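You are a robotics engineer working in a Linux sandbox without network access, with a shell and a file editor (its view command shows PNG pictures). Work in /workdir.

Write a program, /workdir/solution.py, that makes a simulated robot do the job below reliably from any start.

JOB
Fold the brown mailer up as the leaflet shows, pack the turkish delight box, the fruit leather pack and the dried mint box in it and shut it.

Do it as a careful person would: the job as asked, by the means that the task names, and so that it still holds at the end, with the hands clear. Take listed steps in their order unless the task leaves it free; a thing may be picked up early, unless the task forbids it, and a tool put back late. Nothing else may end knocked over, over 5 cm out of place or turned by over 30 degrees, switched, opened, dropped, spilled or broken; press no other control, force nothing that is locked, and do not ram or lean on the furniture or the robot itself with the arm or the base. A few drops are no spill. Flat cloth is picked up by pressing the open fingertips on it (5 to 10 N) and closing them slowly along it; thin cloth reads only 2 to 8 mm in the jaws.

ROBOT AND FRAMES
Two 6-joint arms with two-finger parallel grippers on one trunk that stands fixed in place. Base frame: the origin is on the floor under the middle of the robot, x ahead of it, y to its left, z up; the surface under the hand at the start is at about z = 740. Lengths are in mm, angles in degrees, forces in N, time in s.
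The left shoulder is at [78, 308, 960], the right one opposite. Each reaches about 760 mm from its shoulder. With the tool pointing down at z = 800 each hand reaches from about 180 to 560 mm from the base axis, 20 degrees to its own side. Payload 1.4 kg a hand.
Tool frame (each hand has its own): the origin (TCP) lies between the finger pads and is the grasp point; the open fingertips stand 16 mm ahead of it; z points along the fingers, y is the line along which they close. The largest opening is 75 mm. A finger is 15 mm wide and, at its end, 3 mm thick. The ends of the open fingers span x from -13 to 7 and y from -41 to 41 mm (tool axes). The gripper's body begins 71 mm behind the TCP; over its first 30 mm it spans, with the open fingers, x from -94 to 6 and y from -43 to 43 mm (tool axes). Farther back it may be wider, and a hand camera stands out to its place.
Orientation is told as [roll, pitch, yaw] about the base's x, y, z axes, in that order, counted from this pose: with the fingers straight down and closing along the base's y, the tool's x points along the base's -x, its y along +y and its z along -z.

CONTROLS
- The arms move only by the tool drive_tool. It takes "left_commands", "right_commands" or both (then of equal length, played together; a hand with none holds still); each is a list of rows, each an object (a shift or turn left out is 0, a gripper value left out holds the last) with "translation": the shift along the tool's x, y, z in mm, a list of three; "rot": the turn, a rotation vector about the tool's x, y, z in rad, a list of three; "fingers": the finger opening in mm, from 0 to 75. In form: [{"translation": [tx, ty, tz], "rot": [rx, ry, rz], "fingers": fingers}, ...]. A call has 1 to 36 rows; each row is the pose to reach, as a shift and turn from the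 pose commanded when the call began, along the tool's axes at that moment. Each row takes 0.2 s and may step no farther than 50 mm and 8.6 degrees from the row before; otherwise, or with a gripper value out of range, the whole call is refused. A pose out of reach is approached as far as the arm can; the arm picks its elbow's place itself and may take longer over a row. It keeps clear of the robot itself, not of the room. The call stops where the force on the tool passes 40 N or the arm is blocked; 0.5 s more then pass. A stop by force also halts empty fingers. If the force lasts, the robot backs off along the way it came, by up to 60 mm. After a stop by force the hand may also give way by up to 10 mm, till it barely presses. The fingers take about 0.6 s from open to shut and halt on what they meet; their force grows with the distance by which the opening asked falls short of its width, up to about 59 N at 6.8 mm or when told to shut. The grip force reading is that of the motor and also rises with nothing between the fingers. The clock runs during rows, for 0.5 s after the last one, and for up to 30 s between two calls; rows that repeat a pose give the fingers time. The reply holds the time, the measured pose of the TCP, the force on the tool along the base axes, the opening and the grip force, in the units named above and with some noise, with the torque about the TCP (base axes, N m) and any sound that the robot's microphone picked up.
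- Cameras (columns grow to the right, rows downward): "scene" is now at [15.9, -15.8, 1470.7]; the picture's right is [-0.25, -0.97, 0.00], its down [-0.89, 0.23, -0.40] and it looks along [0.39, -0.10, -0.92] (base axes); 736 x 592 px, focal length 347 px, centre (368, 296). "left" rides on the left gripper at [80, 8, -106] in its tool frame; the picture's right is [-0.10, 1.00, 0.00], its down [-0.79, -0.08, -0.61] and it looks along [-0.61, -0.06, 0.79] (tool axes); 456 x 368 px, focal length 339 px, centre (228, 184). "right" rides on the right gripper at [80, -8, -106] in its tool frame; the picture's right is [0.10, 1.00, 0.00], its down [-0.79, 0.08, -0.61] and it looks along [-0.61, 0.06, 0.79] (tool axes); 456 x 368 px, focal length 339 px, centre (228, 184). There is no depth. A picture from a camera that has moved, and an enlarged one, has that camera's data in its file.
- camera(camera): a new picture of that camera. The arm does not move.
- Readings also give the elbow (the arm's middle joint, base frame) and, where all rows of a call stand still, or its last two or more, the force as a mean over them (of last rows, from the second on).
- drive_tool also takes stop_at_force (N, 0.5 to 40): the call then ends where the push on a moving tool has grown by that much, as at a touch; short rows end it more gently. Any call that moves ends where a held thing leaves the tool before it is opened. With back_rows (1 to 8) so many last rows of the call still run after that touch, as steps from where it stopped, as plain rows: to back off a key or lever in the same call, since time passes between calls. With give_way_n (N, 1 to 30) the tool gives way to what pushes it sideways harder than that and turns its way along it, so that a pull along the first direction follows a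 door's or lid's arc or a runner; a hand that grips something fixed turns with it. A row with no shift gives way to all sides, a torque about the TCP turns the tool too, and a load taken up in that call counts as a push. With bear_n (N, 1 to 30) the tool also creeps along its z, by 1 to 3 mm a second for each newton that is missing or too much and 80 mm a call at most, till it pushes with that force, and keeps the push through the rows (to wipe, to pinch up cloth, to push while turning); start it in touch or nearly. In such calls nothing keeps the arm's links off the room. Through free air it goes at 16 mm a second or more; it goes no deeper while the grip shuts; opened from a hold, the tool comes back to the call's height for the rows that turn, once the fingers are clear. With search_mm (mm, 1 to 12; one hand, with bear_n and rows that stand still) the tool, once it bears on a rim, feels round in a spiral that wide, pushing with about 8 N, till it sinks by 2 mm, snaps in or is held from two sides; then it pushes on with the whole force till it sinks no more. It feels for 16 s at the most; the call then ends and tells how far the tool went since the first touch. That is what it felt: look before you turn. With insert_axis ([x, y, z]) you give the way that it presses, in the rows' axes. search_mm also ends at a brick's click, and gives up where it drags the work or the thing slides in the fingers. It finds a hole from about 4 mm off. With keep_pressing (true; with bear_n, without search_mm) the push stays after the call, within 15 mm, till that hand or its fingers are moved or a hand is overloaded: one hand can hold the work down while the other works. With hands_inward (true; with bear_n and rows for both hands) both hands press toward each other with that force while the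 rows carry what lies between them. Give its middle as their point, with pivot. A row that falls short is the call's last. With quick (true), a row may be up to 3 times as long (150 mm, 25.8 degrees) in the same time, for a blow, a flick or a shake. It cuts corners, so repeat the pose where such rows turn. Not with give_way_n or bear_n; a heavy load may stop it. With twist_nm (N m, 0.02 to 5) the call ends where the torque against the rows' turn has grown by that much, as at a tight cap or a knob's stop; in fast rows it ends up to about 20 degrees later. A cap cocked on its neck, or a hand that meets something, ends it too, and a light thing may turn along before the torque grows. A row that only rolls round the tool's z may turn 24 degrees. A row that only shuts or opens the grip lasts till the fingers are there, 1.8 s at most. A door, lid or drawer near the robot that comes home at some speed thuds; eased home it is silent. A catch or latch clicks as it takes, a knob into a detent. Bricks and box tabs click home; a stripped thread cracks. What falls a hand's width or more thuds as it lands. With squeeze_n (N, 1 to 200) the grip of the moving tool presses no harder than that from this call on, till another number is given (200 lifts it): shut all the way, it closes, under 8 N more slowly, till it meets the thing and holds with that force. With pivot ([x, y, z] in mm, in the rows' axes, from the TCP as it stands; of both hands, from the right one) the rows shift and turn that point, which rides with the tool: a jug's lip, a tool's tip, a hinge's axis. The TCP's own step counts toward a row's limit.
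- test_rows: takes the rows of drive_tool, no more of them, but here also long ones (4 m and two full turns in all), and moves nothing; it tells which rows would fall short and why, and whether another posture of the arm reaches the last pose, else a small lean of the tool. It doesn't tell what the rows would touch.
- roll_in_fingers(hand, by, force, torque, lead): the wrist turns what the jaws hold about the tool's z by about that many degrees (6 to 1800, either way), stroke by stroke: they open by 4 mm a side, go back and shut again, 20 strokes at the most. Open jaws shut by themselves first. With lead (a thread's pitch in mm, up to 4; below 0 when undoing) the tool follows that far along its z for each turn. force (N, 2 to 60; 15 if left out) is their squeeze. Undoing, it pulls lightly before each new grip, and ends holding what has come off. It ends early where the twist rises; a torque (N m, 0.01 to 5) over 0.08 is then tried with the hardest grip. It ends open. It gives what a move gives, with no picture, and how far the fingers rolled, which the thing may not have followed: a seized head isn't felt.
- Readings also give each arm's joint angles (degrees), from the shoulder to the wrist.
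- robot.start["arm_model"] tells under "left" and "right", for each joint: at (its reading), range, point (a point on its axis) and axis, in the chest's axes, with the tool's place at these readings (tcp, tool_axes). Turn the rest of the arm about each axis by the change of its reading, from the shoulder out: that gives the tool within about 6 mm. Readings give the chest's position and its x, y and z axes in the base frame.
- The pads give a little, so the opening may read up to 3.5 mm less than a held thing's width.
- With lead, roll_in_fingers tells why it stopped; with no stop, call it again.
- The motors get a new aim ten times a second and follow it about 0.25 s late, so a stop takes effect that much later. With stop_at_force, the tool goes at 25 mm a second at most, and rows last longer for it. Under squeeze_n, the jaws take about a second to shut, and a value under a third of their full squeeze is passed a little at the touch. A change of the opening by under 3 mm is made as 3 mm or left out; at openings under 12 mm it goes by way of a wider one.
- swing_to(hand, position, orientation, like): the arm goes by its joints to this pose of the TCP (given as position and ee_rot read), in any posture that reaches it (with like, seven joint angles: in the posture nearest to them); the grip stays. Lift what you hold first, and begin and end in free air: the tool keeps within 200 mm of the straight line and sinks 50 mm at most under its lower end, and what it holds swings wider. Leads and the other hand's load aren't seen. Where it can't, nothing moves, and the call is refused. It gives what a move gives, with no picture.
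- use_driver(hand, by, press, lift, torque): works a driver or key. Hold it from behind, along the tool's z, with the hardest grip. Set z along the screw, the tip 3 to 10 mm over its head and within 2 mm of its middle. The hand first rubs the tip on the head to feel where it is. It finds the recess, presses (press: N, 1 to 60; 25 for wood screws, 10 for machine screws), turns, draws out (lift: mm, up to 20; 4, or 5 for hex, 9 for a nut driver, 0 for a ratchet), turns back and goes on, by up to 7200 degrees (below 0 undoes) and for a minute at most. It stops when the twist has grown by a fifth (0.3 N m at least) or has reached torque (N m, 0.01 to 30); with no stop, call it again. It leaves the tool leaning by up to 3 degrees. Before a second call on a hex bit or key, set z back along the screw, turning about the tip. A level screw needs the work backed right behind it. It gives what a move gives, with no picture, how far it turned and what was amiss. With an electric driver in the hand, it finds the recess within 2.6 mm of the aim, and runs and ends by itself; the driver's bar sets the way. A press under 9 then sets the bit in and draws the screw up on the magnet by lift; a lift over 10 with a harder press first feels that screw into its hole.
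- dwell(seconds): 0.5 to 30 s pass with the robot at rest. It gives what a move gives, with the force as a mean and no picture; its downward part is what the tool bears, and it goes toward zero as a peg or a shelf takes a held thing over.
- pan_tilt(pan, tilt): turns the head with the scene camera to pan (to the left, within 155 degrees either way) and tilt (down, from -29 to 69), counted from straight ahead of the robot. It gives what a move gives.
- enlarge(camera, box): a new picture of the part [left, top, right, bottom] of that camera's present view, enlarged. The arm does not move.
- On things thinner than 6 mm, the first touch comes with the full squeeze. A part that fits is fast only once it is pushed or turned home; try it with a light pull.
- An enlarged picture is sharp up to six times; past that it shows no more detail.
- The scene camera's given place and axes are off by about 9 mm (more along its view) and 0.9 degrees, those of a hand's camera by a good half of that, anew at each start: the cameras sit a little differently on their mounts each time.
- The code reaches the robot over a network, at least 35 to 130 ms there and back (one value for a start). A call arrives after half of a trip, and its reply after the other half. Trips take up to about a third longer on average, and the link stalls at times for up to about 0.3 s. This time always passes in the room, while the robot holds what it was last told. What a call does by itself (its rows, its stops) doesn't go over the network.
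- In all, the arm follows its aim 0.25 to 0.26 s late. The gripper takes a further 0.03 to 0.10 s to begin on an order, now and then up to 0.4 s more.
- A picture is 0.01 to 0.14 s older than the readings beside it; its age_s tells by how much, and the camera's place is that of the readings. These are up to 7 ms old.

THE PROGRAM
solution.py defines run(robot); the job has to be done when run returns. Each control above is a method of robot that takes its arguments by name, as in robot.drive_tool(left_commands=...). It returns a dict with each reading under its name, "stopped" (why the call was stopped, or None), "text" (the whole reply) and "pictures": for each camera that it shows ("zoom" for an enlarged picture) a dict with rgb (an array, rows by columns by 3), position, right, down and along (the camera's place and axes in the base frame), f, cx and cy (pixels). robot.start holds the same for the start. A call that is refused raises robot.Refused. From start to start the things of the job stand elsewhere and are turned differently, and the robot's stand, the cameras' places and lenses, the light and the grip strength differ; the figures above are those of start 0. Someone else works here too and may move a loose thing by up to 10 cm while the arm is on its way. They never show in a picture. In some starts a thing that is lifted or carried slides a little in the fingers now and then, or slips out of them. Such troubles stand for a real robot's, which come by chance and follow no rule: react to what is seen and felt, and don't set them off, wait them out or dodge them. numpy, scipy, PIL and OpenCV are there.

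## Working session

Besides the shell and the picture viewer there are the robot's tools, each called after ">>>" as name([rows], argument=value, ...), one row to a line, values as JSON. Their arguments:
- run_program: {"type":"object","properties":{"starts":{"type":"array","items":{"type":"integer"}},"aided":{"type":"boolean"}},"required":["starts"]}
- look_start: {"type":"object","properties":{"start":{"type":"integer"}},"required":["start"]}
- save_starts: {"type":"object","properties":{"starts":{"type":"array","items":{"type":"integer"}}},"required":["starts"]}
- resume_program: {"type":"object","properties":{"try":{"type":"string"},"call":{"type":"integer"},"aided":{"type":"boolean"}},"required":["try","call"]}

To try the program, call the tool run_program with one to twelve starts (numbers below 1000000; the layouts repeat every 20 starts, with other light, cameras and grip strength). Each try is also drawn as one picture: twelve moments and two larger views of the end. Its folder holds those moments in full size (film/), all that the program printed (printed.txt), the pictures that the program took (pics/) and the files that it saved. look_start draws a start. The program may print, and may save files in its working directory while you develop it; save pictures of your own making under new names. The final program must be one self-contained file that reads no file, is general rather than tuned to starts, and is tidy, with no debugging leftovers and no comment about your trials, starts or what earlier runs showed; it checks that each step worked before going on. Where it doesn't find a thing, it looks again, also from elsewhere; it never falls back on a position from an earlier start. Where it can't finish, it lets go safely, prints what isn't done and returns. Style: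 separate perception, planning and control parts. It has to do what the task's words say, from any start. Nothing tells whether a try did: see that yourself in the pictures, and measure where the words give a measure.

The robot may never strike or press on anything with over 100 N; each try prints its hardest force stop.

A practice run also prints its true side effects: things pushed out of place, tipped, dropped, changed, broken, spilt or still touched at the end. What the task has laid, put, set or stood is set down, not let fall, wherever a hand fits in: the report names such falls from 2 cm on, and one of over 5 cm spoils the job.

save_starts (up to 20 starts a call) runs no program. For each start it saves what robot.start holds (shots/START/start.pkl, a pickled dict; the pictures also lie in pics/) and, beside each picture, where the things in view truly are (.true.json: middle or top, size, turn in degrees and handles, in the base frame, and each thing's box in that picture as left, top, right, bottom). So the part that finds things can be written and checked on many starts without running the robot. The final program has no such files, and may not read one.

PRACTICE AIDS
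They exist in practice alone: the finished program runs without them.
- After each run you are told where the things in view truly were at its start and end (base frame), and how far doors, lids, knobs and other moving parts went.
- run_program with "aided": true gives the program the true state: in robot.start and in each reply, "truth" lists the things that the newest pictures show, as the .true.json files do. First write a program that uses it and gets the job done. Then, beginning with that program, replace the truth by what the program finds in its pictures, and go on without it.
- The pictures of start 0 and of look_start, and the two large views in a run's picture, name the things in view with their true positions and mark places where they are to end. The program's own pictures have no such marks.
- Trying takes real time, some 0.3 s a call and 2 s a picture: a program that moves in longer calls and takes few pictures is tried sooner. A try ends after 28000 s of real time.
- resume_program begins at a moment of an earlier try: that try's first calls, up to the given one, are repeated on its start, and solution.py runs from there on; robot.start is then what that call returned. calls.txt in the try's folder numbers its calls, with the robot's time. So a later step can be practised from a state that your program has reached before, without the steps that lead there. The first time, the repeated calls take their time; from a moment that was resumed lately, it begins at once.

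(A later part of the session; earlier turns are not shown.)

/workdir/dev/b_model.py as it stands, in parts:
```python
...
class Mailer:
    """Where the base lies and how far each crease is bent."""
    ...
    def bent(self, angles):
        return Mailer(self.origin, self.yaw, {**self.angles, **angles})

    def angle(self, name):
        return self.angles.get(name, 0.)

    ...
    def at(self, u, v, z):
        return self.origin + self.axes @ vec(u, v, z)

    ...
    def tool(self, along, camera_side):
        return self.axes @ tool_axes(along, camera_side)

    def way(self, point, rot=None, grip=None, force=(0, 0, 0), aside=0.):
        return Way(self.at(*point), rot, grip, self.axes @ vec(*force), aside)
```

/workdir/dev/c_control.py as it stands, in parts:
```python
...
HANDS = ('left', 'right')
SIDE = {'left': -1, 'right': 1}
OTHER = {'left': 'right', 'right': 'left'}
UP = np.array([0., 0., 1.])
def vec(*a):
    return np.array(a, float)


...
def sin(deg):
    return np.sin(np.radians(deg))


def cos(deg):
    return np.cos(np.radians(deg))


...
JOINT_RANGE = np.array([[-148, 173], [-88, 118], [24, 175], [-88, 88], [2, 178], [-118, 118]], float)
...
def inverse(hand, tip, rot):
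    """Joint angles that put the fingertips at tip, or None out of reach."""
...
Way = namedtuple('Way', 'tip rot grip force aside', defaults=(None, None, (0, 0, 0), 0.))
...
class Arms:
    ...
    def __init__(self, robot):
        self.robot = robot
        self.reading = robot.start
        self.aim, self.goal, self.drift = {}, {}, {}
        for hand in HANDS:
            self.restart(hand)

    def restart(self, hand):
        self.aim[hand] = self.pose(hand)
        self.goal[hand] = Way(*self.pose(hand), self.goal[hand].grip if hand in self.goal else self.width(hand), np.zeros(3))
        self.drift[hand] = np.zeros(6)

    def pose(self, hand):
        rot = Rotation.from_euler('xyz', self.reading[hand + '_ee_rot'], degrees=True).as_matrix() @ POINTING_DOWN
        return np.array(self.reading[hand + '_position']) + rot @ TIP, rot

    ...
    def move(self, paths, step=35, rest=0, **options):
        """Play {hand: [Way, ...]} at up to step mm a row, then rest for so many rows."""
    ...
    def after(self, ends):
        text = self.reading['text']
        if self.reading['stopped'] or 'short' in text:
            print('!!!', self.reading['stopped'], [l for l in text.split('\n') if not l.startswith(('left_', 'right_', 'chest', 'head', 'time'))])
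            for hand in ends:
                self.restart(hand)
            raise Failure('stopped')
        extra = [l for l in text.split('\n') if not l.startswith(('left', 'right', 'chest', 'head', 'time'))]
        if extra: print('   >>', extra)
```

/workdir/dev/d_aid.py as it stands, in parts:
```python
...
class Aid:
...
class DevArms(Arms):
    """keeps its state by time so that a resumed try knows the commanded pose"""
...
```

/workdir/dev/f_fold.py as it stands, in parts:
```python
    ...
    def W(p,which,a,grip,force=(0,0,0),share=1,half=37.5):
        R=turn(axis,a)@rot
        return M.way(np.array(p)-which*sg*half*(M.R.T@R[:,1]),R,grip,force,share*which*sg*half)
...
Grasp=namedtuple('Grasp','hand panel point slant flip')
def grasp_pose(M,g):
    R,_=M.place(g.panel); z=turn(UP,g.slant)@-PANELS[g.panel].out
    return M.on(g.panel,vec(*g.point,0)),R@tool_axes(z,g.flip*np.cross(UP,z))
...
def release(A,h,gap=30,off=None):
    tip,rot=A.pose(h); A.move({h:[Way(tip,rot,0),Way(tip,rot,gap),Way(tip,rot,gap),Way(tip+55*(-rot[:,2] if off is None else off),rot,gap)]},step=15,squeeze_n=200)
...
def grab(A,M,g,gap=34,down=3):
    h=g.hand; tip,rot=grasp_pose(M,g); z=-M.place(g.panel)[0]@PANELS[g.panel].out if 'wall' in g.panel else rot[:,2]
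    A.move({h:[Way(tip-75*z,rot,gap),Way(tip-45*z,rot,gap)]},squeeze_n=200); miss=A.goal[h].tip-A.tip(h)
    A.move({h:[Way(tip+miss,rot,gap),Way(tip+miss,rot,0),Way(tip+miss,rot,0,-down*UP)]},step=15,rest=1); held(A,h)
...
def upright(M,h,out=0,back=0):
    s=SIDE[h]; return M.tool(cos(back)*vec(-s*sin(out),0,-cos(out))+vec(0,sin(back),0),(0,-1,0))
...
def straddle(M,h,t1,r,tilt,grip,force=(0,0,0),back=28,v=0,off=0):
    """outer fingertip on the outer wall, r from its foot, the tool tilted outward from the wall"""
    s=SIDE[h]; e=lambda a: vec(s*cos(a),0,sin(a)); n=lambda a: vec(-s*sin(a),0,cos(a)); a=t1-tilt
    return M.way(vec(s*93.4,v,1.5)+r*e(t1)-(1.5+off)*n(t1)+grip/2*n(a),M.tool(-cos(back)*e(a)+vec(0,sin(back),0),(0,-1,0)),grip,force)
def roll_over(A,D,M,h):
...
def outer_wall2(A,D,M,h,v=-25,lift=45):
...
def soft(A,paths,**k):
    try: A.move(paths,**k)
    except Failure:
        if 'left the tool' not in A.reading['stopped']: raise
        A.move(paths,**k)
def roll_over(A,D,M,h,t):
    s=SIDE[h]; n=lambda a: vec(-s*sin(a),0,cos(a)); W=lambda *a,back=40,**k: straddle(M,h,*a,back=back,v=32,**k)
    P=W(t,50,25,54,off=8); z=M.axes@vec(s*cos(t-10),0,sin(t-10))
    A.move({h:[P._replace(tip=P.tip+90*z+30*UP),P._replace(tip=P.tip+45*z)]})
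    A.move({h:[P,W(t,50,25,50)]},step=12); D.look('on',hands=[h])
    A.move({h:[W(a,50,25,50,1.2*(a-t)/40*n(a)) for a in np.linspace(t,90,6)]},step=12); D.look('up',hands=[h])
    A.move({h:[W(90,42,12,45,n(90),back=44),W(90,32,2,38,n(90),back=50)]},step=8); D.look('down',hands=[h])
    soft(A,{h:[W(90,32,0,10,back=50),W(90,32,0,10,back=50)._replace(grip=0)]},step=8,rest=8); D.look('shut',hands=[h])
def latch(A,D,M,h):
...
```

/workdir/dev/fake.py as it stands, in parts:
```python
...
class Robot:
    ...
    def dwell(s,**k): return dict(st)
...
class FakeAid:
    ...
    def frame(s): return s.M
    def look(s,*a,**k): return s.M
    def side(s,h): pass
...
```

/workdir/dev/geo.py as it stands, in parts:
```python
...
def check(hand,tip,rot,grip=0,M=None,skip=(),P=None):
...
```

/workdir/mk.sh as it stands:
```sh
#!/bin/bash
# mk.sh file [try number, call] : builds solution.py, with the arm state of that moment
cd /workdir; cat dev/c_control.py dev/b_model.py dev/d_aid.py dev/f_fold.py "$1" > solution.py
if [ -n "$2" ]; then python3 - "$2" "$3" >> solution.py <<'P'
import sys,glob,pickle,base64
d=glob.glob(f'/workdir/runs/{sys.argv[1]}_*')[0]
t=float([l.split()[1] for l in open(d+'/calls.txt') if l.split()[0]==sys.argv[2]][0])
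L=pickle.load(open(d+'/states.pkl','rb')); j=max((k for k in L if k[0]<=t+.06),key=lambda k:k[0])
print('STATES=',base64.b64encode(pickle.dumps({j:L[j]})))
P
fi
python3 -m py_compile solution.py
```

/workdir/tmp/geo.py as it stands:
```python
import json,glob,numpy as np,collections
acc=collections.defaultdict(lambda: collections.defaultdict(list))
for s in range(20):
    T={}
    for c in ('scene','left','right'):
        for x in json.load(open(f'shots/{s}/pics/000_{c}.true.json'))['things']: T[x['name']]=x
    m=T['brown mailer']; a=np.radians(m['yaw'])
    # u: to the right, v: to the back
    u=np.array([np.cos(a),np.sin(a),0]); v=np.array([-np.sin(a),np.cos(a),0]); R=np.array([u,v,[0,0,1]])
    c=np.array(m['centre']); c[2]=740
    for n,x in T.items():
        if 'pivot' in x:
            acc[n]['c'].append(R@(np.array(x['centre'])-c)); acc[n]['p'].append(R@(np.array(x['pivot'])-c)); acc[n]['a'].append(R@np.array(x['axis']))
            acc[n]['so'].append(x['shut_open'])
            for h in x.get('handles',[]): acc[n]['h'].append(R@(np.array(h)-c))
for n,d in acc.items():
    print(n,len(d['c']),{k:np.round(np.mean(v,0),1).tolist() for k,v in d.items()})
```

View /workdir/tmp/a.png

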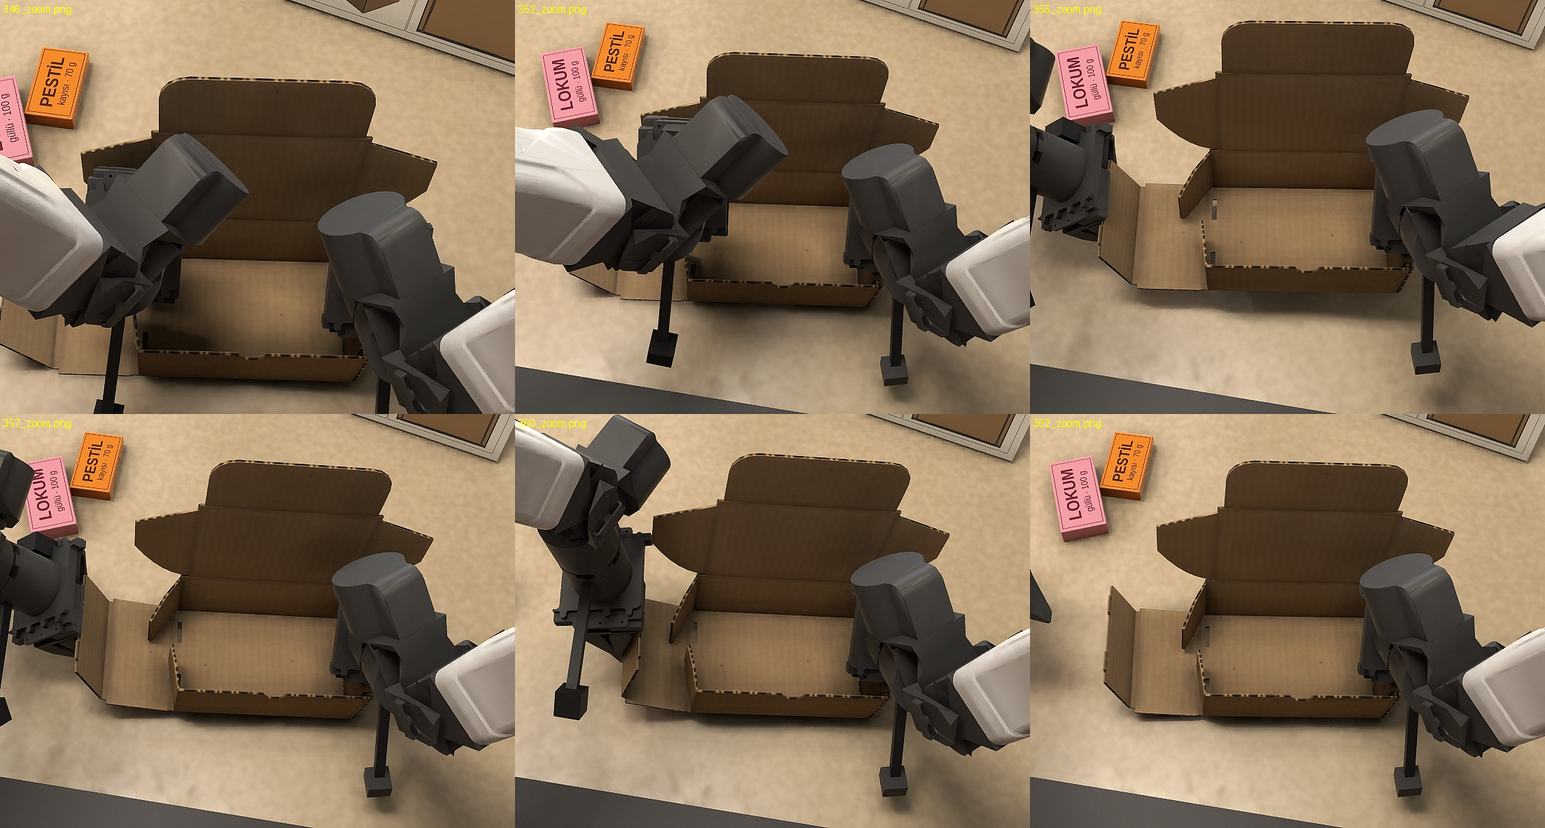

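```bash
cd /workdir; python3 - <<'E'
import re
s=open('dev/c_control.py').read()
s=s.replace("""            for hand in ends:
                self.restart(hand)
            raise""","""            for hand in HANDS:
                self.restart(hand)
            raise""")
open('dev/c_control.py','w').write(s)
E
cat > dev/x.py <<'E'
def run(robot):
    A=DevArms(robot); D=Aid(robot,A); M=D.frame(); h='right'; A.restart('left')
    tip,rot=A.pose(h); A.move({h:[Way(tip+8*UP,rot,0,-6*UP),Way(tip+8*UP,rot,14,-6*UP)]},step=15)
    A.move({h:[Way(*A.pose(h),0,-2*UP)]},rest=3,squeeze_n=200); print(A.reading['right_gripper_force'])
    release(A,'left',24,off=vec(0,0,1.3)); M=D.look('free')
    outer_wall2(A,D,M,'left'); M=D.look('free',hands=[])
    roll_over(A,D,M,'left',M.angle('left outer wall')-2)
    latch(A,D,M,'left')
E
./mk.sh dev/x.py 057 292
```

```text
(no output)
```

>>> resume_program(try="057_start7", call=292, aided=true)

```text
start 7: the program crashed; ended at 514 s after 15 calls; force stops 0; side effects: parcel right side is still touched; parcel right inner is still touched; picture: runs/059_start7/film.png
truly, at the start (base frame, mm): brown mailer middle [322.0, -32.0, 741.0], turned -76.0 degrees; turkish delight box middle [512.0, 265.0, 751.0], turned 23.0 degrees; brown mailer inside top [326.0, -31.0, 743.0], turned -76.0 degrees; fruit leather pack middle [563.0, 176.0, 749.0], turned 8.0 degrees; dried mint box middle [366.0, 329.0, 749.0], turned 113.0 degrees; brown mailer right outer wall middle [352.0, -155.0, 741.0], turned to -0.0 degrees (shut 90.0, open 0.0); brown mailer front wall middle [236.0, -53.0, 741.0], turned to 0.0 degrees (shut 90.0, open 0.0); brown mailer back wall middle [409.0, -11.0, 741.0], turned to -0.0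 degrees (shut 90.0, open 0.0); brown mailer right front ear middle [265.0, -165.0, 741.0], turned to -0.0 degrees (shut 90.0, open 0.0); brown mailer right back ear middle [435.0, -123.0, 741.0], turned to 0.0 degrees (shut 90.0, open 0.0); brown mailer right wall top middle [361.0, -189.0, 741.0], turned to 0.0 degrees (shut 90.0, open 0.0); brown mailer right inner wall middle [369.0, -224.0, 741.0], turned to 0.0 degrees (shut 90.0, open 0.0); brown mailer left outer wall middle [293.0, 90.0, 741.0], turned to -0.0 degrees (shut 90.0, open 0.0); brown mailer left inner wall middle [276.0, 159.0, 741.0], turned to 0.0 degrees (shut 90.0, open 0.0); brown mailer left front ear middle [210.0, 59.0, 741.0], turned to -0.0 degrees (shut 90.0, open 0.0); brown mailer left back ear middle [380.0, 100.0, 741.0], turned to 0.0 degrees (shut 90.0, open 0.0)
truly, at the end (base frame, mm): brown mailer middle [344.0, -11.0, 741.0], turned -80.0 degrees; turkish delight box middle [511.0, 266.0, 751.0], turned 23.0 degrees; brown mailer inside top [348.0, -11.0, 743.0], turned -80.0 degrees; fruit leather pack middle [568.0, 221.0, 749.0], turned 1.0 degrees; dried mint box middle [366.0, 329.0, 749.0], turned 113.0 degrees; brown mailer right outer wall middle [360.0, -103.0, 774.0], turned to 90.3 degrees (shut 90.0, open 0.0); brown mailer right inner wall middle [358.0, -97.0, 775.0], turned to 94.6 degrees (shut 90.0, open 0.0); brown mailer right wall top middle [359.0, -99.0, 807.0], turned to 85.9 degrees (shut 90.0, open 0.0); brown mailer right front ear middle [327.0, -106.0, 774.0], turned to 89.8 degrees (shut 90.0, open 0.0); brown mailer back wall middle [403.0, -1.0, 774.0], turned to 84.2 degrees (shut 90.0, open 0.0); brown mailer right lid wing middle [429.0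, -104.0, 861.0], turned to 1.1 degrees (shut 90.0, open 0.0); brown mailer front wall middle [287.0, -21.0, 774.0], turned to 87.7 degrees (shut 90.0, open 0.0); brown mailer left inner wall middle [314.0, 161.0, 790.0], turned to 48.8 degrees (shut 90.0, open 0.0); brown mailer lid middle [412.0, 0.0, 861.0], turned to -0.3 degrees (shut 90.0, open 0.0); brown mailer left wall top middle [316.0, 146.0, 759.0], turned to 3.6 degrees (shut 90.0, open 0.0); brown mailer left lid wing middle [394.0, 105.0, 861.0], turned to -0.2 degrees (shut 90.0, open 0.0)
truly, parts that move: brown mailer right outer wall turns from 90 (shut) to 0 (open) degrees: -0 at the start, -0 to 90.4 on the way, 90.3 at the end; brown mailer front wall turns from 90 (shut) to 0 (open) degrees: 0 at the start, 0 to 87.7 on the way, 87.7 at the end; brown mailer back wall turns from 90 (shut) to 0 (open) degrees: -0 at the start, -0 to 85.2 on the way, 84.2 at the end; brown mailer right front ear turns from 90 (shut) to 0 (open) degrees: -0 at the start, -0 to 89.9 on the way, 89.8 at the end; brown mailer right back ear turns from 90 (shut) to 0 (open) degrees: 0 at the start, 0 to 0 on the way, 0 at the end; brown mailer right wall top turns from 90 (shut) to 0 (open) degrees: 0 at the start, 0 to 87 on the way, 85.9 at the end; brown mailer right inner wall turns from 90 (shut) to 0 (open) degrees: 0 at the start, 0 to 94.6 on the way, 94.6 at the end; brown mailer left outer wall turns from 90 (shut) to 0 (open) degrees: -0 at the start, -0.2 to 27.9 on the way, 27.9 at the end
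state 489.4 489.5 0.1
54.8
[free] B=85 F=88 lbe=70 lfe=82 llw=1 rfe=90 riw=94 rlw=1 row=90 rwt=86 | [349.0, 3.0, 742.0] -83.0 0 | l:[-84.3  33.5 109.6] e[ 2.2 -0.3  2.1] w24.0 F[ 0.5  1.5 -2.2] r:[88.2 24.9 20.5] e[0.8 0.7 0.3] w8.9 F[ 0.6 -1.7  0.5]
[under] B=85 lbe=68 lfe=82 liw=59 lwt=5 rfe=90 riw=95 rlw=1 row=90 rwt=86 | [343.0, -1.0, 782.0] -81.0 1 | l:[-165.3  -13.7   19.1] e[-1.5 -0.9 -0.9] w0.0 F[ 0.3 -0.1  0.6]
[down] B=85 lbe=68 lfe=82 liw=51 low=19 lwt=5 rfe=90 riw=94 rlw=1 row=90 rwt=86 | [340.0, -6.0, 743.0] -80.0 1 | l:[-156.2   -8.1   19. ] e[-2.8 -1.1 -3. ] w0.0 F[0.8 0.2 3. ]
[up] B=84 lbe=72 lfe=82 liw=60 low=28 lwt=10 rfe=90 riw=94 rlw=1 row=90 rwt=87 | [345.0, -9.0, 746.0] -81.0 3 | l:[-151.4  -10.2   38.7] e[-43.7   5.6 -14.9] w0.0 F[10.4 -2.4  0.3]
[free] B=84 F=88 liw=49 lwt=4 rfe=90 riw=95 rlw=1 row=90 rwt=86 | [344.0, -11.0, 741.0] -80.0 0 |
Traceback (most recent call last):
  File "solution.py", line 567, in run
    roll_over(A,D,M,'left',M.angle('left outer wall')-2)
    ~~~~~~~~~^^^^^^^^^^^^^^^^^^^^^^^^^^^^^^^^^^^^^^^^^^^
  File "solution.py", line 544, in roll_over
    A.move({h:[P._replace(tip=P.tip+90*z+30*UP),P._replace(tip=P.tip+45*z)]})
    ~~~~~~^^^^^^^^^^^^^^^^^^^^^^^^^^^^^^^^^^^^^^^^^^^^^^^^^^^^^^^^^^^^^^^^^^^
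  File "solution.py", line 199, in move
    aims = {hand: self._aims(hand, self._steps(hand, path, step)) for hand, path in paths.items()}
                  ~~~~~~~~~~^^^^^^^^^^^^^^^^^^^^^^^^^^^^^^^^^^^^^
  File "solution.py", line 185, in _aims
    q = inverse(hand, way.tip, reachable(hand, way.tip, way.rot))
                               ~~~~~~~~~^^^^^^^^^^^^^^^^^^^^^^^^
  File "solution.py", line 118, in reachable
    raise Failure('a place is out of reach of the %s hand: %s' % (hand, np.round(tip)))
<run_path>.Failure: a place is out of reach of the left hand: [328. 221. 841.]
```

```bash
cd /workdir
cat >> dev/f_fold.py <<'E'
def chain(h,t1,t3): return {h+' outer wall':t1,h+' wall top':2+.1*t3,h+' inner wall':t3}
def raise_side(A,D,M,g):
    h=g.hand; o=OTHER[h]; s=SIDE[h]; G=A.goal[o]._replace(aside=0.); t0,t3=M.angle(h+' outer wall'),M.angle(h+' inner wall')
    n=lambda a: M.axes@vec(-s*sin(a),0,cos(a))
    def go(S):
        A.move({h:[Way(*grasp_pose(M.bent(chain(h,a,b)),g),0,f*n(a)) for a,b,f in S],o:[G._replace(force=-8*UP-f*n(a)) for a,b,f in S]},step=20)
    go([(a,t3+(8-t3)*(a-t0)/(90-t0),.8+1.6*a/90) for a in np.linspace(t0,90,8)[1:]]); A.robot.dwell(seconds=5); D.look('raised')
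    go([(a,b,f) for a,b,f in zip(np.linspace(90,45,5),np.linspace(8,72,5),np.linspace(2,0,5))]); A.robot.dwell(seconds=3); D.look('bent')
    go([(48,42,0)]); release(A,h,24)
def roll_over(A,D,M,h,t):
    s=SIDE[h]; n=lambda a: vec(-s*sin(a),0,cos(a)); W=lambda *a,back=40,**k: straddle(M,h,*a,back=back,v=32,**k)
    P=W(t,100,0,60,off=62); z=M.axes@vec(s*cos(t-10),0,sin(t-10))
    A.move({h:[P._replace(tip=P.tip+60*UP),P]})
    A.move({h:[W(t,92,10,60,off=25),W(t,70,20,56,off=10)]},step=12); D.look('swept',hands=[h])
    A.move({h:[W(t,50,25,54,off=5),W(t,50,25,50)]},step=12); D.look('on',hands=[h])
    A.move({h:[W(a,50,25,50,1.2*(a-t)/40*n(a)) for a in np.linspace(t,90,6)]},step=12); D.look('up',hands=[h])
    A.move({h:[W(90,42,12,45,n(90),back=44),W(90,32,2,38,n(90),back=50)]},step=8); D.look('down',hands=[h])
    soft(A,{h:[W(90,32,0,10,back=50),W(90,32,0,10,back=50)._replace(grip=0)]},step=8,rest=8); D.look('shut',hands=[h])
E
cat > dev/x.py <<'E'
def run(robot):
    A=DevArms(robot); D=Aid(robot,A); M=D.frame(); h='right'; A.restart('left')
    tip,rot=A.pose(h); A.move({h:[Way(tip+8*UP,rot,0,-6*UP),Way(tip+8*UP,rot,14,-6*UP)]},step=15)
    A.move({h:[Way(*A.pose(h),0,-8*UP)]},rest=3,squeeze_n=200); print(A.reading['right_gripper_force'])
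    release(A,'left',24,off=vec(0,0,1.3)); M=D.look('free',hands=[])
    g=Grasp('left','left inner wall',(-205,0),15,-1)
    A.move({'left':[M.way((-190,0,150),upright(M,'left',30))]})
    grab(A,M,g,down=0)
    raise_side(A,D,M,g); M=D.look('free',hands=[])
    roll_over(A,D,M,'left',M.angle('left outer wall'))
    latch(A,D,M,'left')
E
./mk.sh dev/x.py 057 292; cat dev/fake.py | head -50
```

```text
"""dry run of solution.py: reach, arm-arm gap (on commanded poses), plate and table clearance"""
import sys,pickle,copy
exec(open('/workdir/dev/geo.py').read())
src=open('/workdir/solution.py').read(); G={}
exec(compile(src,'solution.py','exec'),G)
X0=[float(a) for a in sys.argv[1:4]]+[eval(a) for a in sys.argv[4:5]]
st=pickle.load(open('/workdir/shots/7/start.pkl','rb'))
import warnings; warnings.simplefilter('ignore')
class Robot:
    start=st
    class Refused(Exception): pass
    def drive_tool(s,**k): return dict(st)
    def dwell(s,**k): return dict(st)
    camera=enlarge=pan_tilt=dwell
class FakeArms(G['Arms']):
    n=0; extra=None
    def __init__(s,r):
        super().__init__(r)
        if 'STATES' in G:
            import base64; s.aim,g,s.drift,s.extra=list(pickle.loads(base64.b64decode(G['STATES'])).values())[0]; s.goal={h:G['Way'](*w) for h,w in g.items()}
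    def pose(s,h):
        if h in getattr(s,'goal',{}): w=s.goal[h]; return w.tip,G['reachable'](h,w.tip,w.rot)
        return super().pose(h)
    def push(s,h): return s.goal[h].force
    def width(s,h): return max(2,s.goal[h].grip) if h in s.goal else 75
    def after(s,ends): pass
    def move(s,paths,step=35,rest=0,**o):
        aims={h:s._aims(h,s._steps(h,p,step)) for h,p in paths.items()}; n=max(len(a) for a in aims.values()); worst=(1e9,); pl=(1e9,); tb=(1e9,)
        for i in sorted(set(list(range(0,n,3))+[n-1])):
            cur={h:(aims[h][min(i,len(aims[h])-1)] if h in aims else (*s.aim[h],s.goal[h])) for h in HANDS}
            P={h:parts(h,c[0],c[1],c[2].grip) for h,c in cur.items()}
            g=gap(P['left'],P['right'])
            if len(g)>1: worst=min(worst,(g[0]-(20 if 'fore' in g or 'j4' in g else 0),*g[1:],i))
            for h in aims:
                for k,Q in P[h].items():
                    if k!='fore': pl=min(pl,(np.hypot(np.maximum(Q[:,0]-150,0),np.maximum(abs(Q[:,2]-885)-15,0)).min(),h,k,i))
                w=cur[h][2]
                for k,Q in parts(h,w.tip,G['reachable'](h,w.tip,w.rot),w.grip).items():
                    if k!='fing': tb=min(tb,(Q[:,2].min()-740,h,k,i))
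        s.n+=1; f=sys._getframe(1); msg=[]
        if worst[0]<25: msg.append(f'ARMS {worst[0]:.0f} {worst[1:]}/{n}')
        if pl[0]<25: msg.append(f'PLATE {pl[0]:.0f} {pl[1:]}/{n}')
        if tb[0]<12: msg.append(f'TABLE {tb[0]:.0f} {tb[1:]}/{n}')
        for h,a in aims.items():
            le=max(np.degrees(np.linalg.norm(rotvec(w.rot.T@G['reachable'](h,w.tip,w.rot)))) for _,_,w,_ in a)
            if le>1: msg.append(f'{h} leans {le:.0f}')
        if msg: print(f'move {s.n} {f.f_code.co_name}:{f.f_lineno}',*msg)
        return super().move(paths,step,rest,**o)
class FakeAid:
    def __init__(s,r,a): s.M=G['Frame'](*X0); s.new={}; s.T={t['name']:t for t in __import__('json').load(open('/workdir/shots/7/pics/000_scene.true.json'))['things']}
```

>>> resume_program(try="057_start7", call=292, aided=true)

```text
start 7: the program crashed; ended at 520 s after 17 calls; force stops 0; side effects: parcel right side is still touched; parcel right inner is still touched; picture: runs/060_start7/film.png
truly, at the start (base frame, mm): brown mailer middle [322.0, -32.0, 741.0], turned -76.0 degrees; turkish delight box middle [512.0, 265.0, 751.0], turned 23.0 degrees; brown mailer inside top [326.0, -31.0, 743.0], turned -76.0 degrees; fruit leather pack middle [563.0, 176.0, 749.0], turned 8.0 degrees; dried mint box middle [366.0, 329.0, 749.0], turned 113.0 degrees; brown mailer right outer wall middle [352.0, -155.0, 741.0], turned to -0.0 degrees (shut 90.0, open 0.0); brown mailer front wall middle [236.0, -53.0, 741.0], turned to 0.0 degrees (shut 90.0, open 0.0); brown mailer back wall middle [409.0, -11.0, 741.0], turned to -0.0 degrees (shut 90.0, open 0.0); brown mailer right front ear middle [265.0, -165.0, 741.0], turned to -0.0 degrees (shut 90.0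, open 0.0); brown mailer right back ear middle [435.0, -123.0, 741.0], turned to 0.0 degrees (shut 90.0, open 0.0); brown mailer right wall top middle [361.0, -189.0, 741.0], turned to 0.0 degrees (shut 90.0, open 0.0); brown mailer right inner wall middle [369.0, -224.0, 741.0], turned to 0.0 degrees (shut 90.0, open 0.0); brown mailer left outer wall middle [293.0, 90.0, 741.0], turned to -0.0 degrees (shut 90.0, open 0.0); brown mailer left inner wall middle [276.0, 159.0, 741.0], turned to 0.0 degrees (shut 90.0, open 0.0); brown mailer left front ear middle [210.0, 59.0, 741.0], turned to -0.0 degrees (shut 90.0, open 0.0); brown mailer left back ear middle [380.0, 100.0, 741.0], turned to 0.0 degrees (shut 90.0, open 0.0)
truly, at the end (base frame, mm): brown mailer middle [344.0, 1.0, 743.0], turned -81.0 degrees; turkish delight box middle [511.0, 266.0, 751.0], turned 23.0 degrees; brown mailer inside top [348.0, 2.0, 745.0], turned -81.0 degrees; fruit leather pack middle [568.0, 221.0, 749.0], turned 1.0 degrees; dried mint box middle [366.0, 329.0, 749.0], turned 113.0 degrees; brown mailer right outer wall middle [358.0, -92.0, 774.0], turned to 89.6 degrees (shut 90.0, open 0.0); brown mailer right inner wall middle [357.0, -85.0, 775.0], turned to 94.8 degrees (shut 90.0, open 0.0); brown mailer right wall top middle [358.0, -89.0, 807.0], turned to 85.7 degrees (shut 90.0, open 0.0); brown mailer right front ear middle [326.0, -93.0, 774.0], turned to 89.5 degrees (shut 90.0, open 0.0); brown mailer left inner wall middle [322.0, 147.0, 822.0], turned to 49.2 degrees (shut 90.0, open 0.0); brown mailer left lid wing middle [397.0, 114.0, 864.0], turned to 1.1 degrees (shut 90.0, open 0.0); brown mailer back wall middle [403.0, 10.0, 776.0], turned to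 84.3 degrees (shut 90.0, open 0.0); brown mailer right lid wing middle [429.0, -95.0, 861.0], turned to 1.1 degrees (shut 90.0, open 0.0); brown mailer front wall middle [287.0, -8.0, 775.0], turned to 87.7 degrees (shut 90.0, open 0.0); brown mailer left wall top middle [322.0, 146.0, 788.0], turned to 3.6 degrees (shut 90.0, open 0.0); brown mailer left front ear middle [298.0, 88.0, 777.0], turned to 82.7 degrees (shut 90.0, open 0.0)
truly, parts that move: brown mailer right outer wall turns from 90 (shut) to 0 (open) degrees: -0 at the start, -0 to 90 on the way, 89.6 at the end; brown mailer front wall turns from 90 (shut) to 0 (open) degrees: 0 at the start, 0 to 87.7 on the way, 87.7 at the end; brown mailer back wall turns from 90 (shut) to 0 (open) degrees: -0 at the start, -0 to 85 on the way, 84.3 at the end; brown mailer right front ear turns from 90 (shut) to 0 (open) degrees: -0 at the start, -0 to 89.5 on the way, 89.5 at the end; brown mailer right back ear turns from 90 (shut) to 0 (open) degrees: 0 at the start, 0 to 0 on the way, 0 at the end; brown mailer right wall top turns from 90 (shut) to 0 (open) degrees: 0 at the start, 0 to 86.6 on the way, 85.7 at the end; brown mailer right inner wall turns from 90 (shut) to 0 (open) degrees: 0 at the start, 0 to 94.9 on the way, 94.8 at the end; brown mailer left outer wall turns from 90 (shut) to 0 (open) degrees: -0 at the start, -0.3 to 74.4 on the way, 38.8 at the end
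state 489.4 489.5 0.1
54.8
[free] B=85 F=88 lbe=70 lfe=82 llw=1 rfe=90 riw=94 rlw=1 row=90 rwt=87 | [348.0, 3.0, 742.0] -83.0 1 |
[raised] B=84 lbe=87 lfe=88 liw=28 llw=1 low=74 lwt=1 rfe=90 riw=95 row=90 rwt=86 | [344.0, 2.0, 743.0] -81.0 1 | l:[-97.1   1.7 114.9] e[-11.2  -5.4   2.5] w2.2 F[ 3.6  1.  -1.3] r:[86.2 23.5 19.6] e[-1.8 -2.7 -0.6] w8.6 F[-1.1 -0.6 -6.1]
[bent] B=84 lbe=78 lfe=83 liw=78 llw=1 low=39 lwt=8 rfe=90 riw=95 row=90 rwt=86 | [344.0, 1.0, 743.0] -81.0 1 | l:[-121.3    1.1   85.4] e[-0.2 -7.4  0.3] w2.2 F[-0.2  1.9  0.3] r:[87.8 23.6 19.2] e[ 0.8 -2.8 -1. ] w8.6 F[ 0.6 -0.2 -6.5]
[free] B=84 F=88 lfe=83 liw=49 llw=1 lwt=4 rfe=90 riw=95 rlw=1 row=90 rwt=86 | [344.0, 1.0, 743.0] -81.0 1 |
Traceback (most recent call last):
  File "solution.py", line 588, in run
    roll_over(A,D,M,'left',M.angle('left outer wall'))
    ~~~~~~~~~^^^^^^^^^^^^^^^^^^^^^^^^^^^^^^^^^^^^^^^^^
  File "solution.py", line 573, in roll_over
    A.move({h:[P._replace(tip=P.tip+60*UP),P]})
    ~~~~~~^^^^^^^^^^^^^^^^^^^^^^^^^^^^^^^^^^^^^
  File "solution.py", line 199, in move
    aims = {hand: self._aims(hand, self._steps(hand, path, step)) for hand, path in paths.items()}
                  ~~~~~~~~~~^^^^^^^^^^^^^^^^^^^^^^^^^^^^^^^^^^^^^
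  File "solution.py", line 185, in _aims
    q = inverse(hand, way.tip, reachable(hand, way.tip, way.rot))
                               ~~~~~~~~~^^^^^^^^^^^^^^^^^^^^^^^^
  File "solution.py", line 118, in reachable
    raise Failure('a place is out of reach of the %s hand: %s' % (hand, np.round(tip)))
<run_path>.Failure: a place is out of reach of the left hand: [346. 196. 809.]
```

```bash
cd /workdir; cat dev/shape.py | head -60; cat > tmp/t1.py <<'E'
exec(open('/workdir/dev/geo.py').read())
for x0,y0 in ((350,0),(380,0),(380,-30),(410,0)):
  M=Mailer((x0,y0,740),-90); print(x0,y0)
  for back in (20,30,40,50):
    row=''
    for (u,z,el) in ((190,130,50),(175,85,45),(148,80,38),(116,61,25),(116,61,32),(90,60,45),(70,58,65),(75,35,88),(90,25,90)):
        h='left'; s=-1
        rot=M.tool(-cos(back)*vec(s*cos(el),0,sin(el))+vec(0,sin(back),0),(0,-1,0)); tip=M.at(s*u,32,z)
        q=inverse(h,tip,rot); m=np.minimum(q-JOINT_RANGE[:,0],JOINT_RANGE[:,1]-q); r=check(h,tip,rot,56)
        row+=f' | J{m.argmin()+1}:{m.min():3.0f} t{r["table"]:3.0f} p{r["plate"]:3.0f}'
    print(back,row)
E
python3 tmp/t1.py
```

```text
exec(open('/workdir/dev/c_control.py').read())
from scipy.spatial import cKDTree
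def _box(x0,x1,y0,y1,z0,z1,d=8):
    g=[np.linspace(a,b,max(2,int((b-a)/d)+1)) for a,b in ((x0,x1),(y0,y1),(z0,z1))]
    P=np.stack(np.meshgrid(*g,indexing='ij'),-1).reshape(-1,3)
    k=(P[:,0]==x0)|(P[:,0]==x1)|(P[:,1]==y0)|(P[:,1]==y1)|(P[:,2]==z0)|(P[:,2]==z1)
    return P[k]
def _cyl(a,b,r,d=9):
    L=np.linalg.norm(b-a); e=(b-a)/L; p=unit(np.cross(e,[.3,.5,.81])); q=np.cross(e,p); out=[]
    for t in np.linspace(0,L,int(L/d)+2):
        for rr in ((r,r*.6,r*.2) if t in (0,L) else (r,)):
            an=np.linspace(0,2*np.pi,max(3,int(2*np.pi*rr/d)),endpoint=False)
            out.append(a+t*e+rr*(np.outer(np.cos(an),p)+np.outer(np.sin(an),q)))
    return np.vstack(out)
def fingers(grip=0):
    out=[]
    for z in np.r_[np.arange(16,-20,-3),np.arange(-20,-72,-6)]:
        d=16-z; x0=np.interp(d,[0,10,30,87],[-5,-11,-28,-84]); th=np.interp(d,[0,40,87],[3,13,38])
        for x in np.linspace(x0,6,max(3,int((6-x0)/5))):
            for s in (-1,1):
                out+=[(x,s*(grip/2+th),z)]+([(x,s*grip/2,z)] if grip else [])
        for y in np.linspace(0,th,max(2,int(th/5)+1))[:-1]:
            for s in (-1,1): out+=[(x0,s*(grip/2+y),z),(6,s*(grip/2+y),z)]
    return np.array(out)
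PLATE=_box(-94,6,-43,43,-92,-71); CYL=_cyl(vec(-44,0,-92),vec(-44,0,-195),29)
def parts(hand,tip,rot,grip=0):
    s=SIDE[hand]; q=inverse(hand,tip,rot); tcp=tip-rot@TIP; T=lambda P: tcp+P@rot.T
    out,across=vec(cos(s*q[0]),sin(s*q[0]),0),vec(-sin(s*q[0]),cos(s*q[0]),0)
    link=lambda d: sin(d)*out+cos(d)*UP
    elbow=shoulder(hand)+20*out+UPPER_ARM*link(q[1]); pitch=elbow+FOREARM*link(q[1]+q[2]-ELBOW_BEND); last=link(q[1]+q[2]+q[3]); wrist=pitch+WRIST_LINK*last; x0=np.cross(across,last)
    cy=-8*s
    return {'fing':T(fingers(grip)),'plate':T(PLATE),'cyl':T(CYL),'cam':T(np.vstack([_box(72,98,cy-13,cy+13,-128,-102),_cyl(vec(-15,cy,-130),vec(80,cy,-118),6)])),
      'j5':_cyl(wrist-25*x0,wrist-80*x0,31),'j4':_cyl(pitch-35*across,pitch+35*across,33),'fore':_cyl(pitch,elbow,32,14)}
def gap(a,b):
    best=(1e9,)
    for n,P in a.items():
        t=cKDTree(P)
        for m,Q in b.items():
            d=t.query(Q,distance_upper_bound=min(best[0],200))[0].min()
            if d<best[0]: best=(d,n,m)
    return best
350 0
20  | J3: 46 t163 p 97 | J3: 41 t111 p 91 | J3: 38 t 95 p 91 | J5: 32 t 56 p 93 | J3: 35 t 67 p 91 | J3: 39 t 86 p 91 | J3: 49 t112 p 91 | J3: 63 t112 p 91 | J3: 61 t102 p 91
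30  | J3: 35 t157 p 77 | J3: 29 t106 p 75 | J3: 26 t 91 p 75 | J4: 23 t 53 p 82 | J3: 25 t 63 p 79 | J3: 29 t 81 p 76 | J3: 39 t 97 p 75 | J3: 53 t 87 p 78 | J3: 51 t 78 p 81
40  | J3: 23 t137 p 64 | J3: 18 t 90 p 65 | J3: 17 t 80 p 67 | J4:  2 t 49 p 45 | J4: 15 t 58 p 50 | J3: 21 t 65 p 68 | J3: 31 t 74 p 70 | J3: 44 t 62 p 80 | J3: 42 t 52 p 86
50  | J3: 13 t117 p 59 | J3: 10 t 71 p 54 | J3: 10 t 64 p 34 | J4:-17 t 42 p 12 | J4: -6 t 44 p 14 | J3: 15 t 46 p 31 | J3: 24 t 50 p 65 | J3: 36 t 35 p 74 | J3: 34 t 26 p 67
380 0
20  | J5: 50 t163 p125 | J5: 46 t111 p121 | J5: 41 t 95 p121 | J5: 31 t 56 p123 | J5: 38 t 67 p121 | J3: 46 t 86 p121 | J3: 57 t112 p121 | J4: 65 t112 p121 | J4: 67 t102 p121
30  | J3: 41 t157 p106 | J3: 36 t106 p105 | J3: 34 t 91 p105 | J4: 29 t 53 p110 | J3: 33 t 63 p108 | J3: 36 t 81 p106 | J3: 46 t 97 p105 | J3: 59 t 87 p107 | J3: 57 t 78 p109
40  | J3: 30 t137 p 94 | J3: 25 t 90 p 95 | J3: 24 t 80 p 96 | J4:  9 t 49 p 75 | J4: 21 t 58 p 80 | J3: 27 t 65 p 94 | J3: 37 t 74 p 98 | J3: 49 t 62 p106 | J3: 47 t 52 p111
50  | J3: 20 t117 p 89 | J3: 17 t 71 p 75 | J3: 17 t 64 p 59 | J4: -8 t 42 p 42 | J4:  2 t 44 p 44 | J3: 21 t 46 p 56 | J3: 30 t 50 p 84 | J3: 41 t 35 p 93 | J3: 39 t 26 p 87
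380 -30
20  | J5: 52 t163 p125 | J3: 47 t111 p121 | J5: 44 t 95 p121 | J5: 35 t 56 p123 | J5: 41 t 67 p121 | J3: 48 t 86 p121 | J3: 60 t112 p121 | J4: 62 t112 p121 | J4: 64 t102 p121
30  | J3: 41 t157 p106 | J3: 35 t106 p105 | J3: 34 t 91 p105 | J4: 26 t 53 p108 | J3: 33 t 63 p108 | J3: 38 t 81 p106 | J3: 50 t 97 p105 | J3: 65 t 87 p107 | J3: 63 t 78 p109
40  | J3: 30 t137 p 94 | J3: 25 t 90 p 95 | J3: 25 t 80 p 95 | J4:  8 t 49 p 72 | J4: 20 t 58 p 77 | J3: 30 t 65 p 93 | J3: 41 t 74 p 98 | J3: 55 t 62 p106 | J3: 53 t 52 p111
50  | J3: 20 t117 p 89 | J3: 17 t 71 p 72 | J4: 17 t 64 p 56 | J4: -7 t 42 p 41 | J4:  3 t 44 p 43 | J4: 24 t 46 p 57 | J3: 35 t 50 p 86 | J3: 47 t 35 p 96 | J3: 45 t 26 p 90
410 0
20  | J5: 50 t163 p155 | J5: 46 t111 p151 | J5: 41 t 95 p151 | J5: 31 t 56 p152 | J5: 38 t 67 p151 | J5: 53 t 86 p151 | J3: 65 t112 p151 | J4: 62 t112 p151 | J4: 64 t102 p151
30  | J3: 48 t157 p136 | J3: 44 t106 p135 | J3: 41 t 91 p135 | J4: 35 t 53 p139 | J3: 40 t 63 p137 | J3: 43 t 81 p136 | J3: 53 t 97 p135 | J3: 66 t 87 p136 | J3: 64 t 78 p138
40  | J3: 37 t137 p124 | J3: 33 t 90 p125 | J3: 31 t 80 p126 | J4: 16 t 49 p105 | J4: 27 t 58 p110 | J3: 35 t 65 p122 | J3: 44 t 74 p127 | J3: 55 t 62 p133 | J3: 54 t 52 p137
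50  | J3: 27 t117 p119 | J3: 24 t 71 p100 | J4: 23 t 64 p 86 | J4: -0 t 42 p 73 | J4:  9 t 44 p 74 | J4: 27 t 46 p 83 | J3: 36 t 50 p107 | J3: 46 t 35 p116 | J3: 45 t 26 p110
```

```bash
cd /workdir; cat >> dev/f_fold.py <<'E'
def roll_over(A,D,M,h,t):
    s=SIDE[h]; n=lambda a: vec(-s*sin(a),0,cos(a)); W=lambda *a,back=38,**k: straddle(M,h,*a,back=back,v=32,**k)
    H=vec(s*(93.4+72*cos(t)),32,1.5+72*sin(t))
    def inner(du,dz,el,grip=66,back=38): return M.way(H+vec(s*du,0,dz)-grip/2*n(el),M.tool(-cos(back)*vec(s*cos(el),0,sin(el))+vec(0,sin(back),0),(0,-1,0)),grip)
    A.move({h:[inner(30,100,50),inner(25,48,50)]})
    A.move({h:[inner(-10,42,38),W(t+8,50,t+8-30,54,off=3)]},step=12); D.look('on',hands=[h])
    A.move({h:[W(a,50,min(25,a-30),50,1.5*(a-t)/40*n(a)) for a in np.linspace(t+12,90,6)]},step=12); D.look('up',hands=[h])
    A.move({h:[W(90,42,12,45,n(90),back=44),W(90,32,2,38,n(90),back=50)]},step=8); D.look('down',hands=[h])
    soft(A,{h:[W(90,32,0,10,back=50),W(90,32,0,10,back=50)._replace(grip=0)]},step=8,rest=8); D.look('shut',hands=[h])
E
cat > dev/x.py <<'E'
def run(robot):
    A=DevArms(robot); D=Aid(robot,A); M=D.frame(); h='right'
    roll_over(A,D,M,'left',39)
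    latch(A,D,M,'left')
E
tail -3 runs/060*/calls.txt; ./mk.sh dev/x.py 060 309
```

```text
307 517.9 s drive_tool
308 520.1 s drive_tool
309 520.2 s enlarge
```

>>> resume_program(try="060_start7", call=309, aided=true)

```text
start 7: the program crashed; ended at 523 s after 1 calls; force stops 0; side effects: parcel right side is still touched; parcel right inner is still touched; picture: runs/061_start7/film.png
truly, at the start (base frame, mm): brown mailer middle [322.0, -32.0, 741.0], turned -76.0 degrees; turkish delight box middle [512.0, 265.0, 751.0], turned 23.0 degrees; brown mailer inside top [326.0, -31.0, 743.0], turned -76.0 degrees; fruit leather pack middle [563.0, 176.0, 749.0], turned 8.0 degrees; dried mint box middle [366.0, 329.0, 749.0], turned 113.0 degrees; brown mailer right outer wall middle [352.0, -155.0, 741.0], turned to -0.0 degrees (shut 90.0, open 0.0); brown mailer front wall middle [236.0, -53.0, 741.0], turned to 0.0 degrees (shut 90.0, open 0.0); brown mailer back wall middle [409.0, -11.0, 741.0], turned to -0.0 degrees (shut 90.0, open 0.0); brown mailer right front ear middle [265.0, -165.0, 741.0], turned to -0.0 degrees (shut 90.0, open 0.0); brown mailer right back ear middle [435.0, -123.0, 741.0], turned to 0.0 degrees (shut 90.0, open 0.0); brown mailer right wall top middle [361.0, -189.0, 741.0], turned to 0.0 degrees (shut 90.0, open 0.0); brown mailer right inner wall middle [369.0, -224.0, 741.0], turned to 0.0 degrees (shut 90.0, open 0.0); brown mailer left outer wall middle [293.0, 90.0, 741.0], turned to -0.0 degrees (shut 90.0, open 0.0); brown mailer left inner wall middle [276.0, 159.0, 741.0], turned to 0.0 degrees (shut 90.0, open 0.0); brown mailer left front ear middle [210.0, 59.0, 741.0], turned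 to -0.0 degrees (shut 90.0, open 0.0); brown mailer left back ear middle [380.0, 100.0, 741.0], turned to 0.0 degrees (shut 90.0, open 0.0)
truly, at the end (base frame, mm): brown mailer middle [344.0, 1.0, 743.0], turned -81.0 degrees; turkish delight box middle [511.0, 266.0, 751.0], turned 23.0 degrees; brown mailer inside top [348.0, 2.0, 745.0], turned -81.0 degrees; fruit leather pack middle [568.0, 221.0, 749.0], turned 1.0 degrees; dried mint box middle [366.0, 329.0, 749.0], turned 113.0 degrees; brown mailer right outer wall middle [358.0, -92.0, 774.0], turned to 89.6 degrees (shut 90.0, open 0.0); brown mailer right inner wall middle [357.0, -86.0, 775.0], turned to 94.8 degrees (shut 90.0, open 0.0); brown mailer right wall top middle [358.0, -89.0, 807.0], turned to 85.7 degrees (shut 90.0, open 0.0); brown mailer right front ear middle [326.0, -94.0, 774.0], turned to 89.5 degrees (shut 90.0, open 0.0); brown mailer left inner wall middle [321.0, 148.0, 822.0], turned to 49.2 degrees (shut 90.0, open 0.0); brown mailer left wall top middle [322.0, 146.0, 787.0], turned to 3.6 degrees (shut 90.0, open 0.0); brown mailer back wall middle [403.0, 10.0, 776.0], turned to 84.5 degrees (shut 90.0, open 0.0); brown mailer left outer wall middle [326.0, 119.0, 765.0], turned to 37.4 degrees (shut 90.0, open 0.0); brown mailer right lid wing middle [429.0, -95.0, 861.0], turned to 1.1 degrees (shut 90.0, open 0.0); brown mailer front wall middle [287.0, -8.0, 775.0], turned to 87.7 degrees (shut 90.0, open 0.0); brown mailer left back ear middle [364.0, 100.0, 778.0], turned to 78.1 degrees (shut 90.0, open 0.0)
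truly, parts that move: brown mailer right outer wall turns from 90 (shut) to 0 (open) degrees: -0 at the start, -0 to 90 on the way, 89.6 at the end; brown mailer front wall turns from 90 (shut) to 0 (open) degrees: 0 at the start, 0 to 87.7 on the way, 87.7 at the end; brown mailer back wall turns from 90 (shut) to 0 (open) degrees: -0 at the start, -0 to 85 on the way, 84.5 at the end; brown mailer right front ear turns from 90 (shut) to 0 (open) degrees: -0 at the start, -0 to 89.5 on the way, 89.5 at the end; brown mailer right back ear turns from 90 (shut) to 0 (open) degrees: 0 at the start, 0 to 0 on the way, 0 at the end; brown mailer right wall top turns from 90 (shut) to 0 (open) degrees: 0 at the start, 0 to 86.6 on the way, 85.7 at the end; brown mailer right inner wall turns from 90 (shut) to 0 (open) degrees: 0 at the start, 0 to 94.9 on the way, 94.8 at the end; brown mailer left outer wall turns from 90 (shut) to 0 (open) degrees: -0 at the start, -0.3 to 74.4 on the way, 37.4 at the end
state 520.1 520.2 0.3
Traceback (most recent call last):
  File "solution.py", line 590, in run
    roll_over(A,D,M,'left',39)
    ~~~~~~~~~^^^^^^^^^^^^^^^^^
  File "solution.py", line 584, in roll_over
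    A.move({h:[inner(-10,42,38),W(t+8,50,t+8-30,54,off=3)]},step=12); D.look('on',hands=[h])
    ~~~~~~^^^^^^^^^^^^^^^^^^^^^^^^^^^^^^^^^^^^^^^^^^^^^^^^^^^^^^^^^^
  File "solution.py", line 199, in move
    aims = {hand: self._aims(hand, self._steps(hand, path, step)) for hand, path in paths.items()}
                  ~~~~~~~~~~^^^^^^^^^^^^^^^^^^^^^^^^^^^^^^^^^^^^^
  File "solution.py", line 185, in _aims
    q = inverse(hand, way.tip, reachable(hand, way.tip, way.rot))
                               ~~~~~~~~~^^^^^^^^^^^^^^^^^^^^^^^^
  File "solution.py", line 118, in reachable
    raise Failure('a place is out of reach of the %s hand: %s' % (hand, np.round(tip)))
<run_path>.Failure: a place is out of reach of the left hand: [356. 132. 799.]
```

```bash
cd /workdir; python3 - <<'E'
s=open('dev/f_fold.py').read()
i=s.rindex('def roll_over'); t=s[i:].replace('back=38','back=30').replace("W(a,50,min(25,a-30),50,1.5*(a-t)/40*n(a))","W(a,50,min(25,a-30),50,1.5*(a-t)/40*n(a),back=30+10*(a-t)/(90-t))").replace("def inner(du,dz,el,grip=66,back=30)","def inner(du,dz,el,grip=66,back=34)")
open('dev/f_fold.py','w').write(s[:i]+t)
E
./mk.sh dev/x.py 060 309; sed -i 's/def look(s,\*a,\*\*k)/def note(s,r): pass\n    def look(s,*a,**k)/' dev/fake.py; tail -8 dev/fake.py; python3 dev/fake.py 344 1 -81 2>&1 | tail
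```

```text
class FakeAid:
    def __init__(s,r,a): s.M=G['Frame'](*X0); s.new={}; s.T={t['name']:t for t in __import__('json').load(open('/workdir/shots/7/pics/000_scene.true.json'))['things']}
    def frame(s): return s.M
    def note(s,r): pass
    def look(s,*a,**k): return s.M
    def side(s,h): pass
G['DevArms']=FakeArms; G['Aid']=FakeAid; G['print']=lambda *a,**k:None
G['run'](Robot()); print('dry run done')
move 13 latch:558 PLATE 24 ('left', 'j4', 0)/1
move 14 latch:558 PLATE 24 ('left', 'j4', 0)/1
dry run done
```

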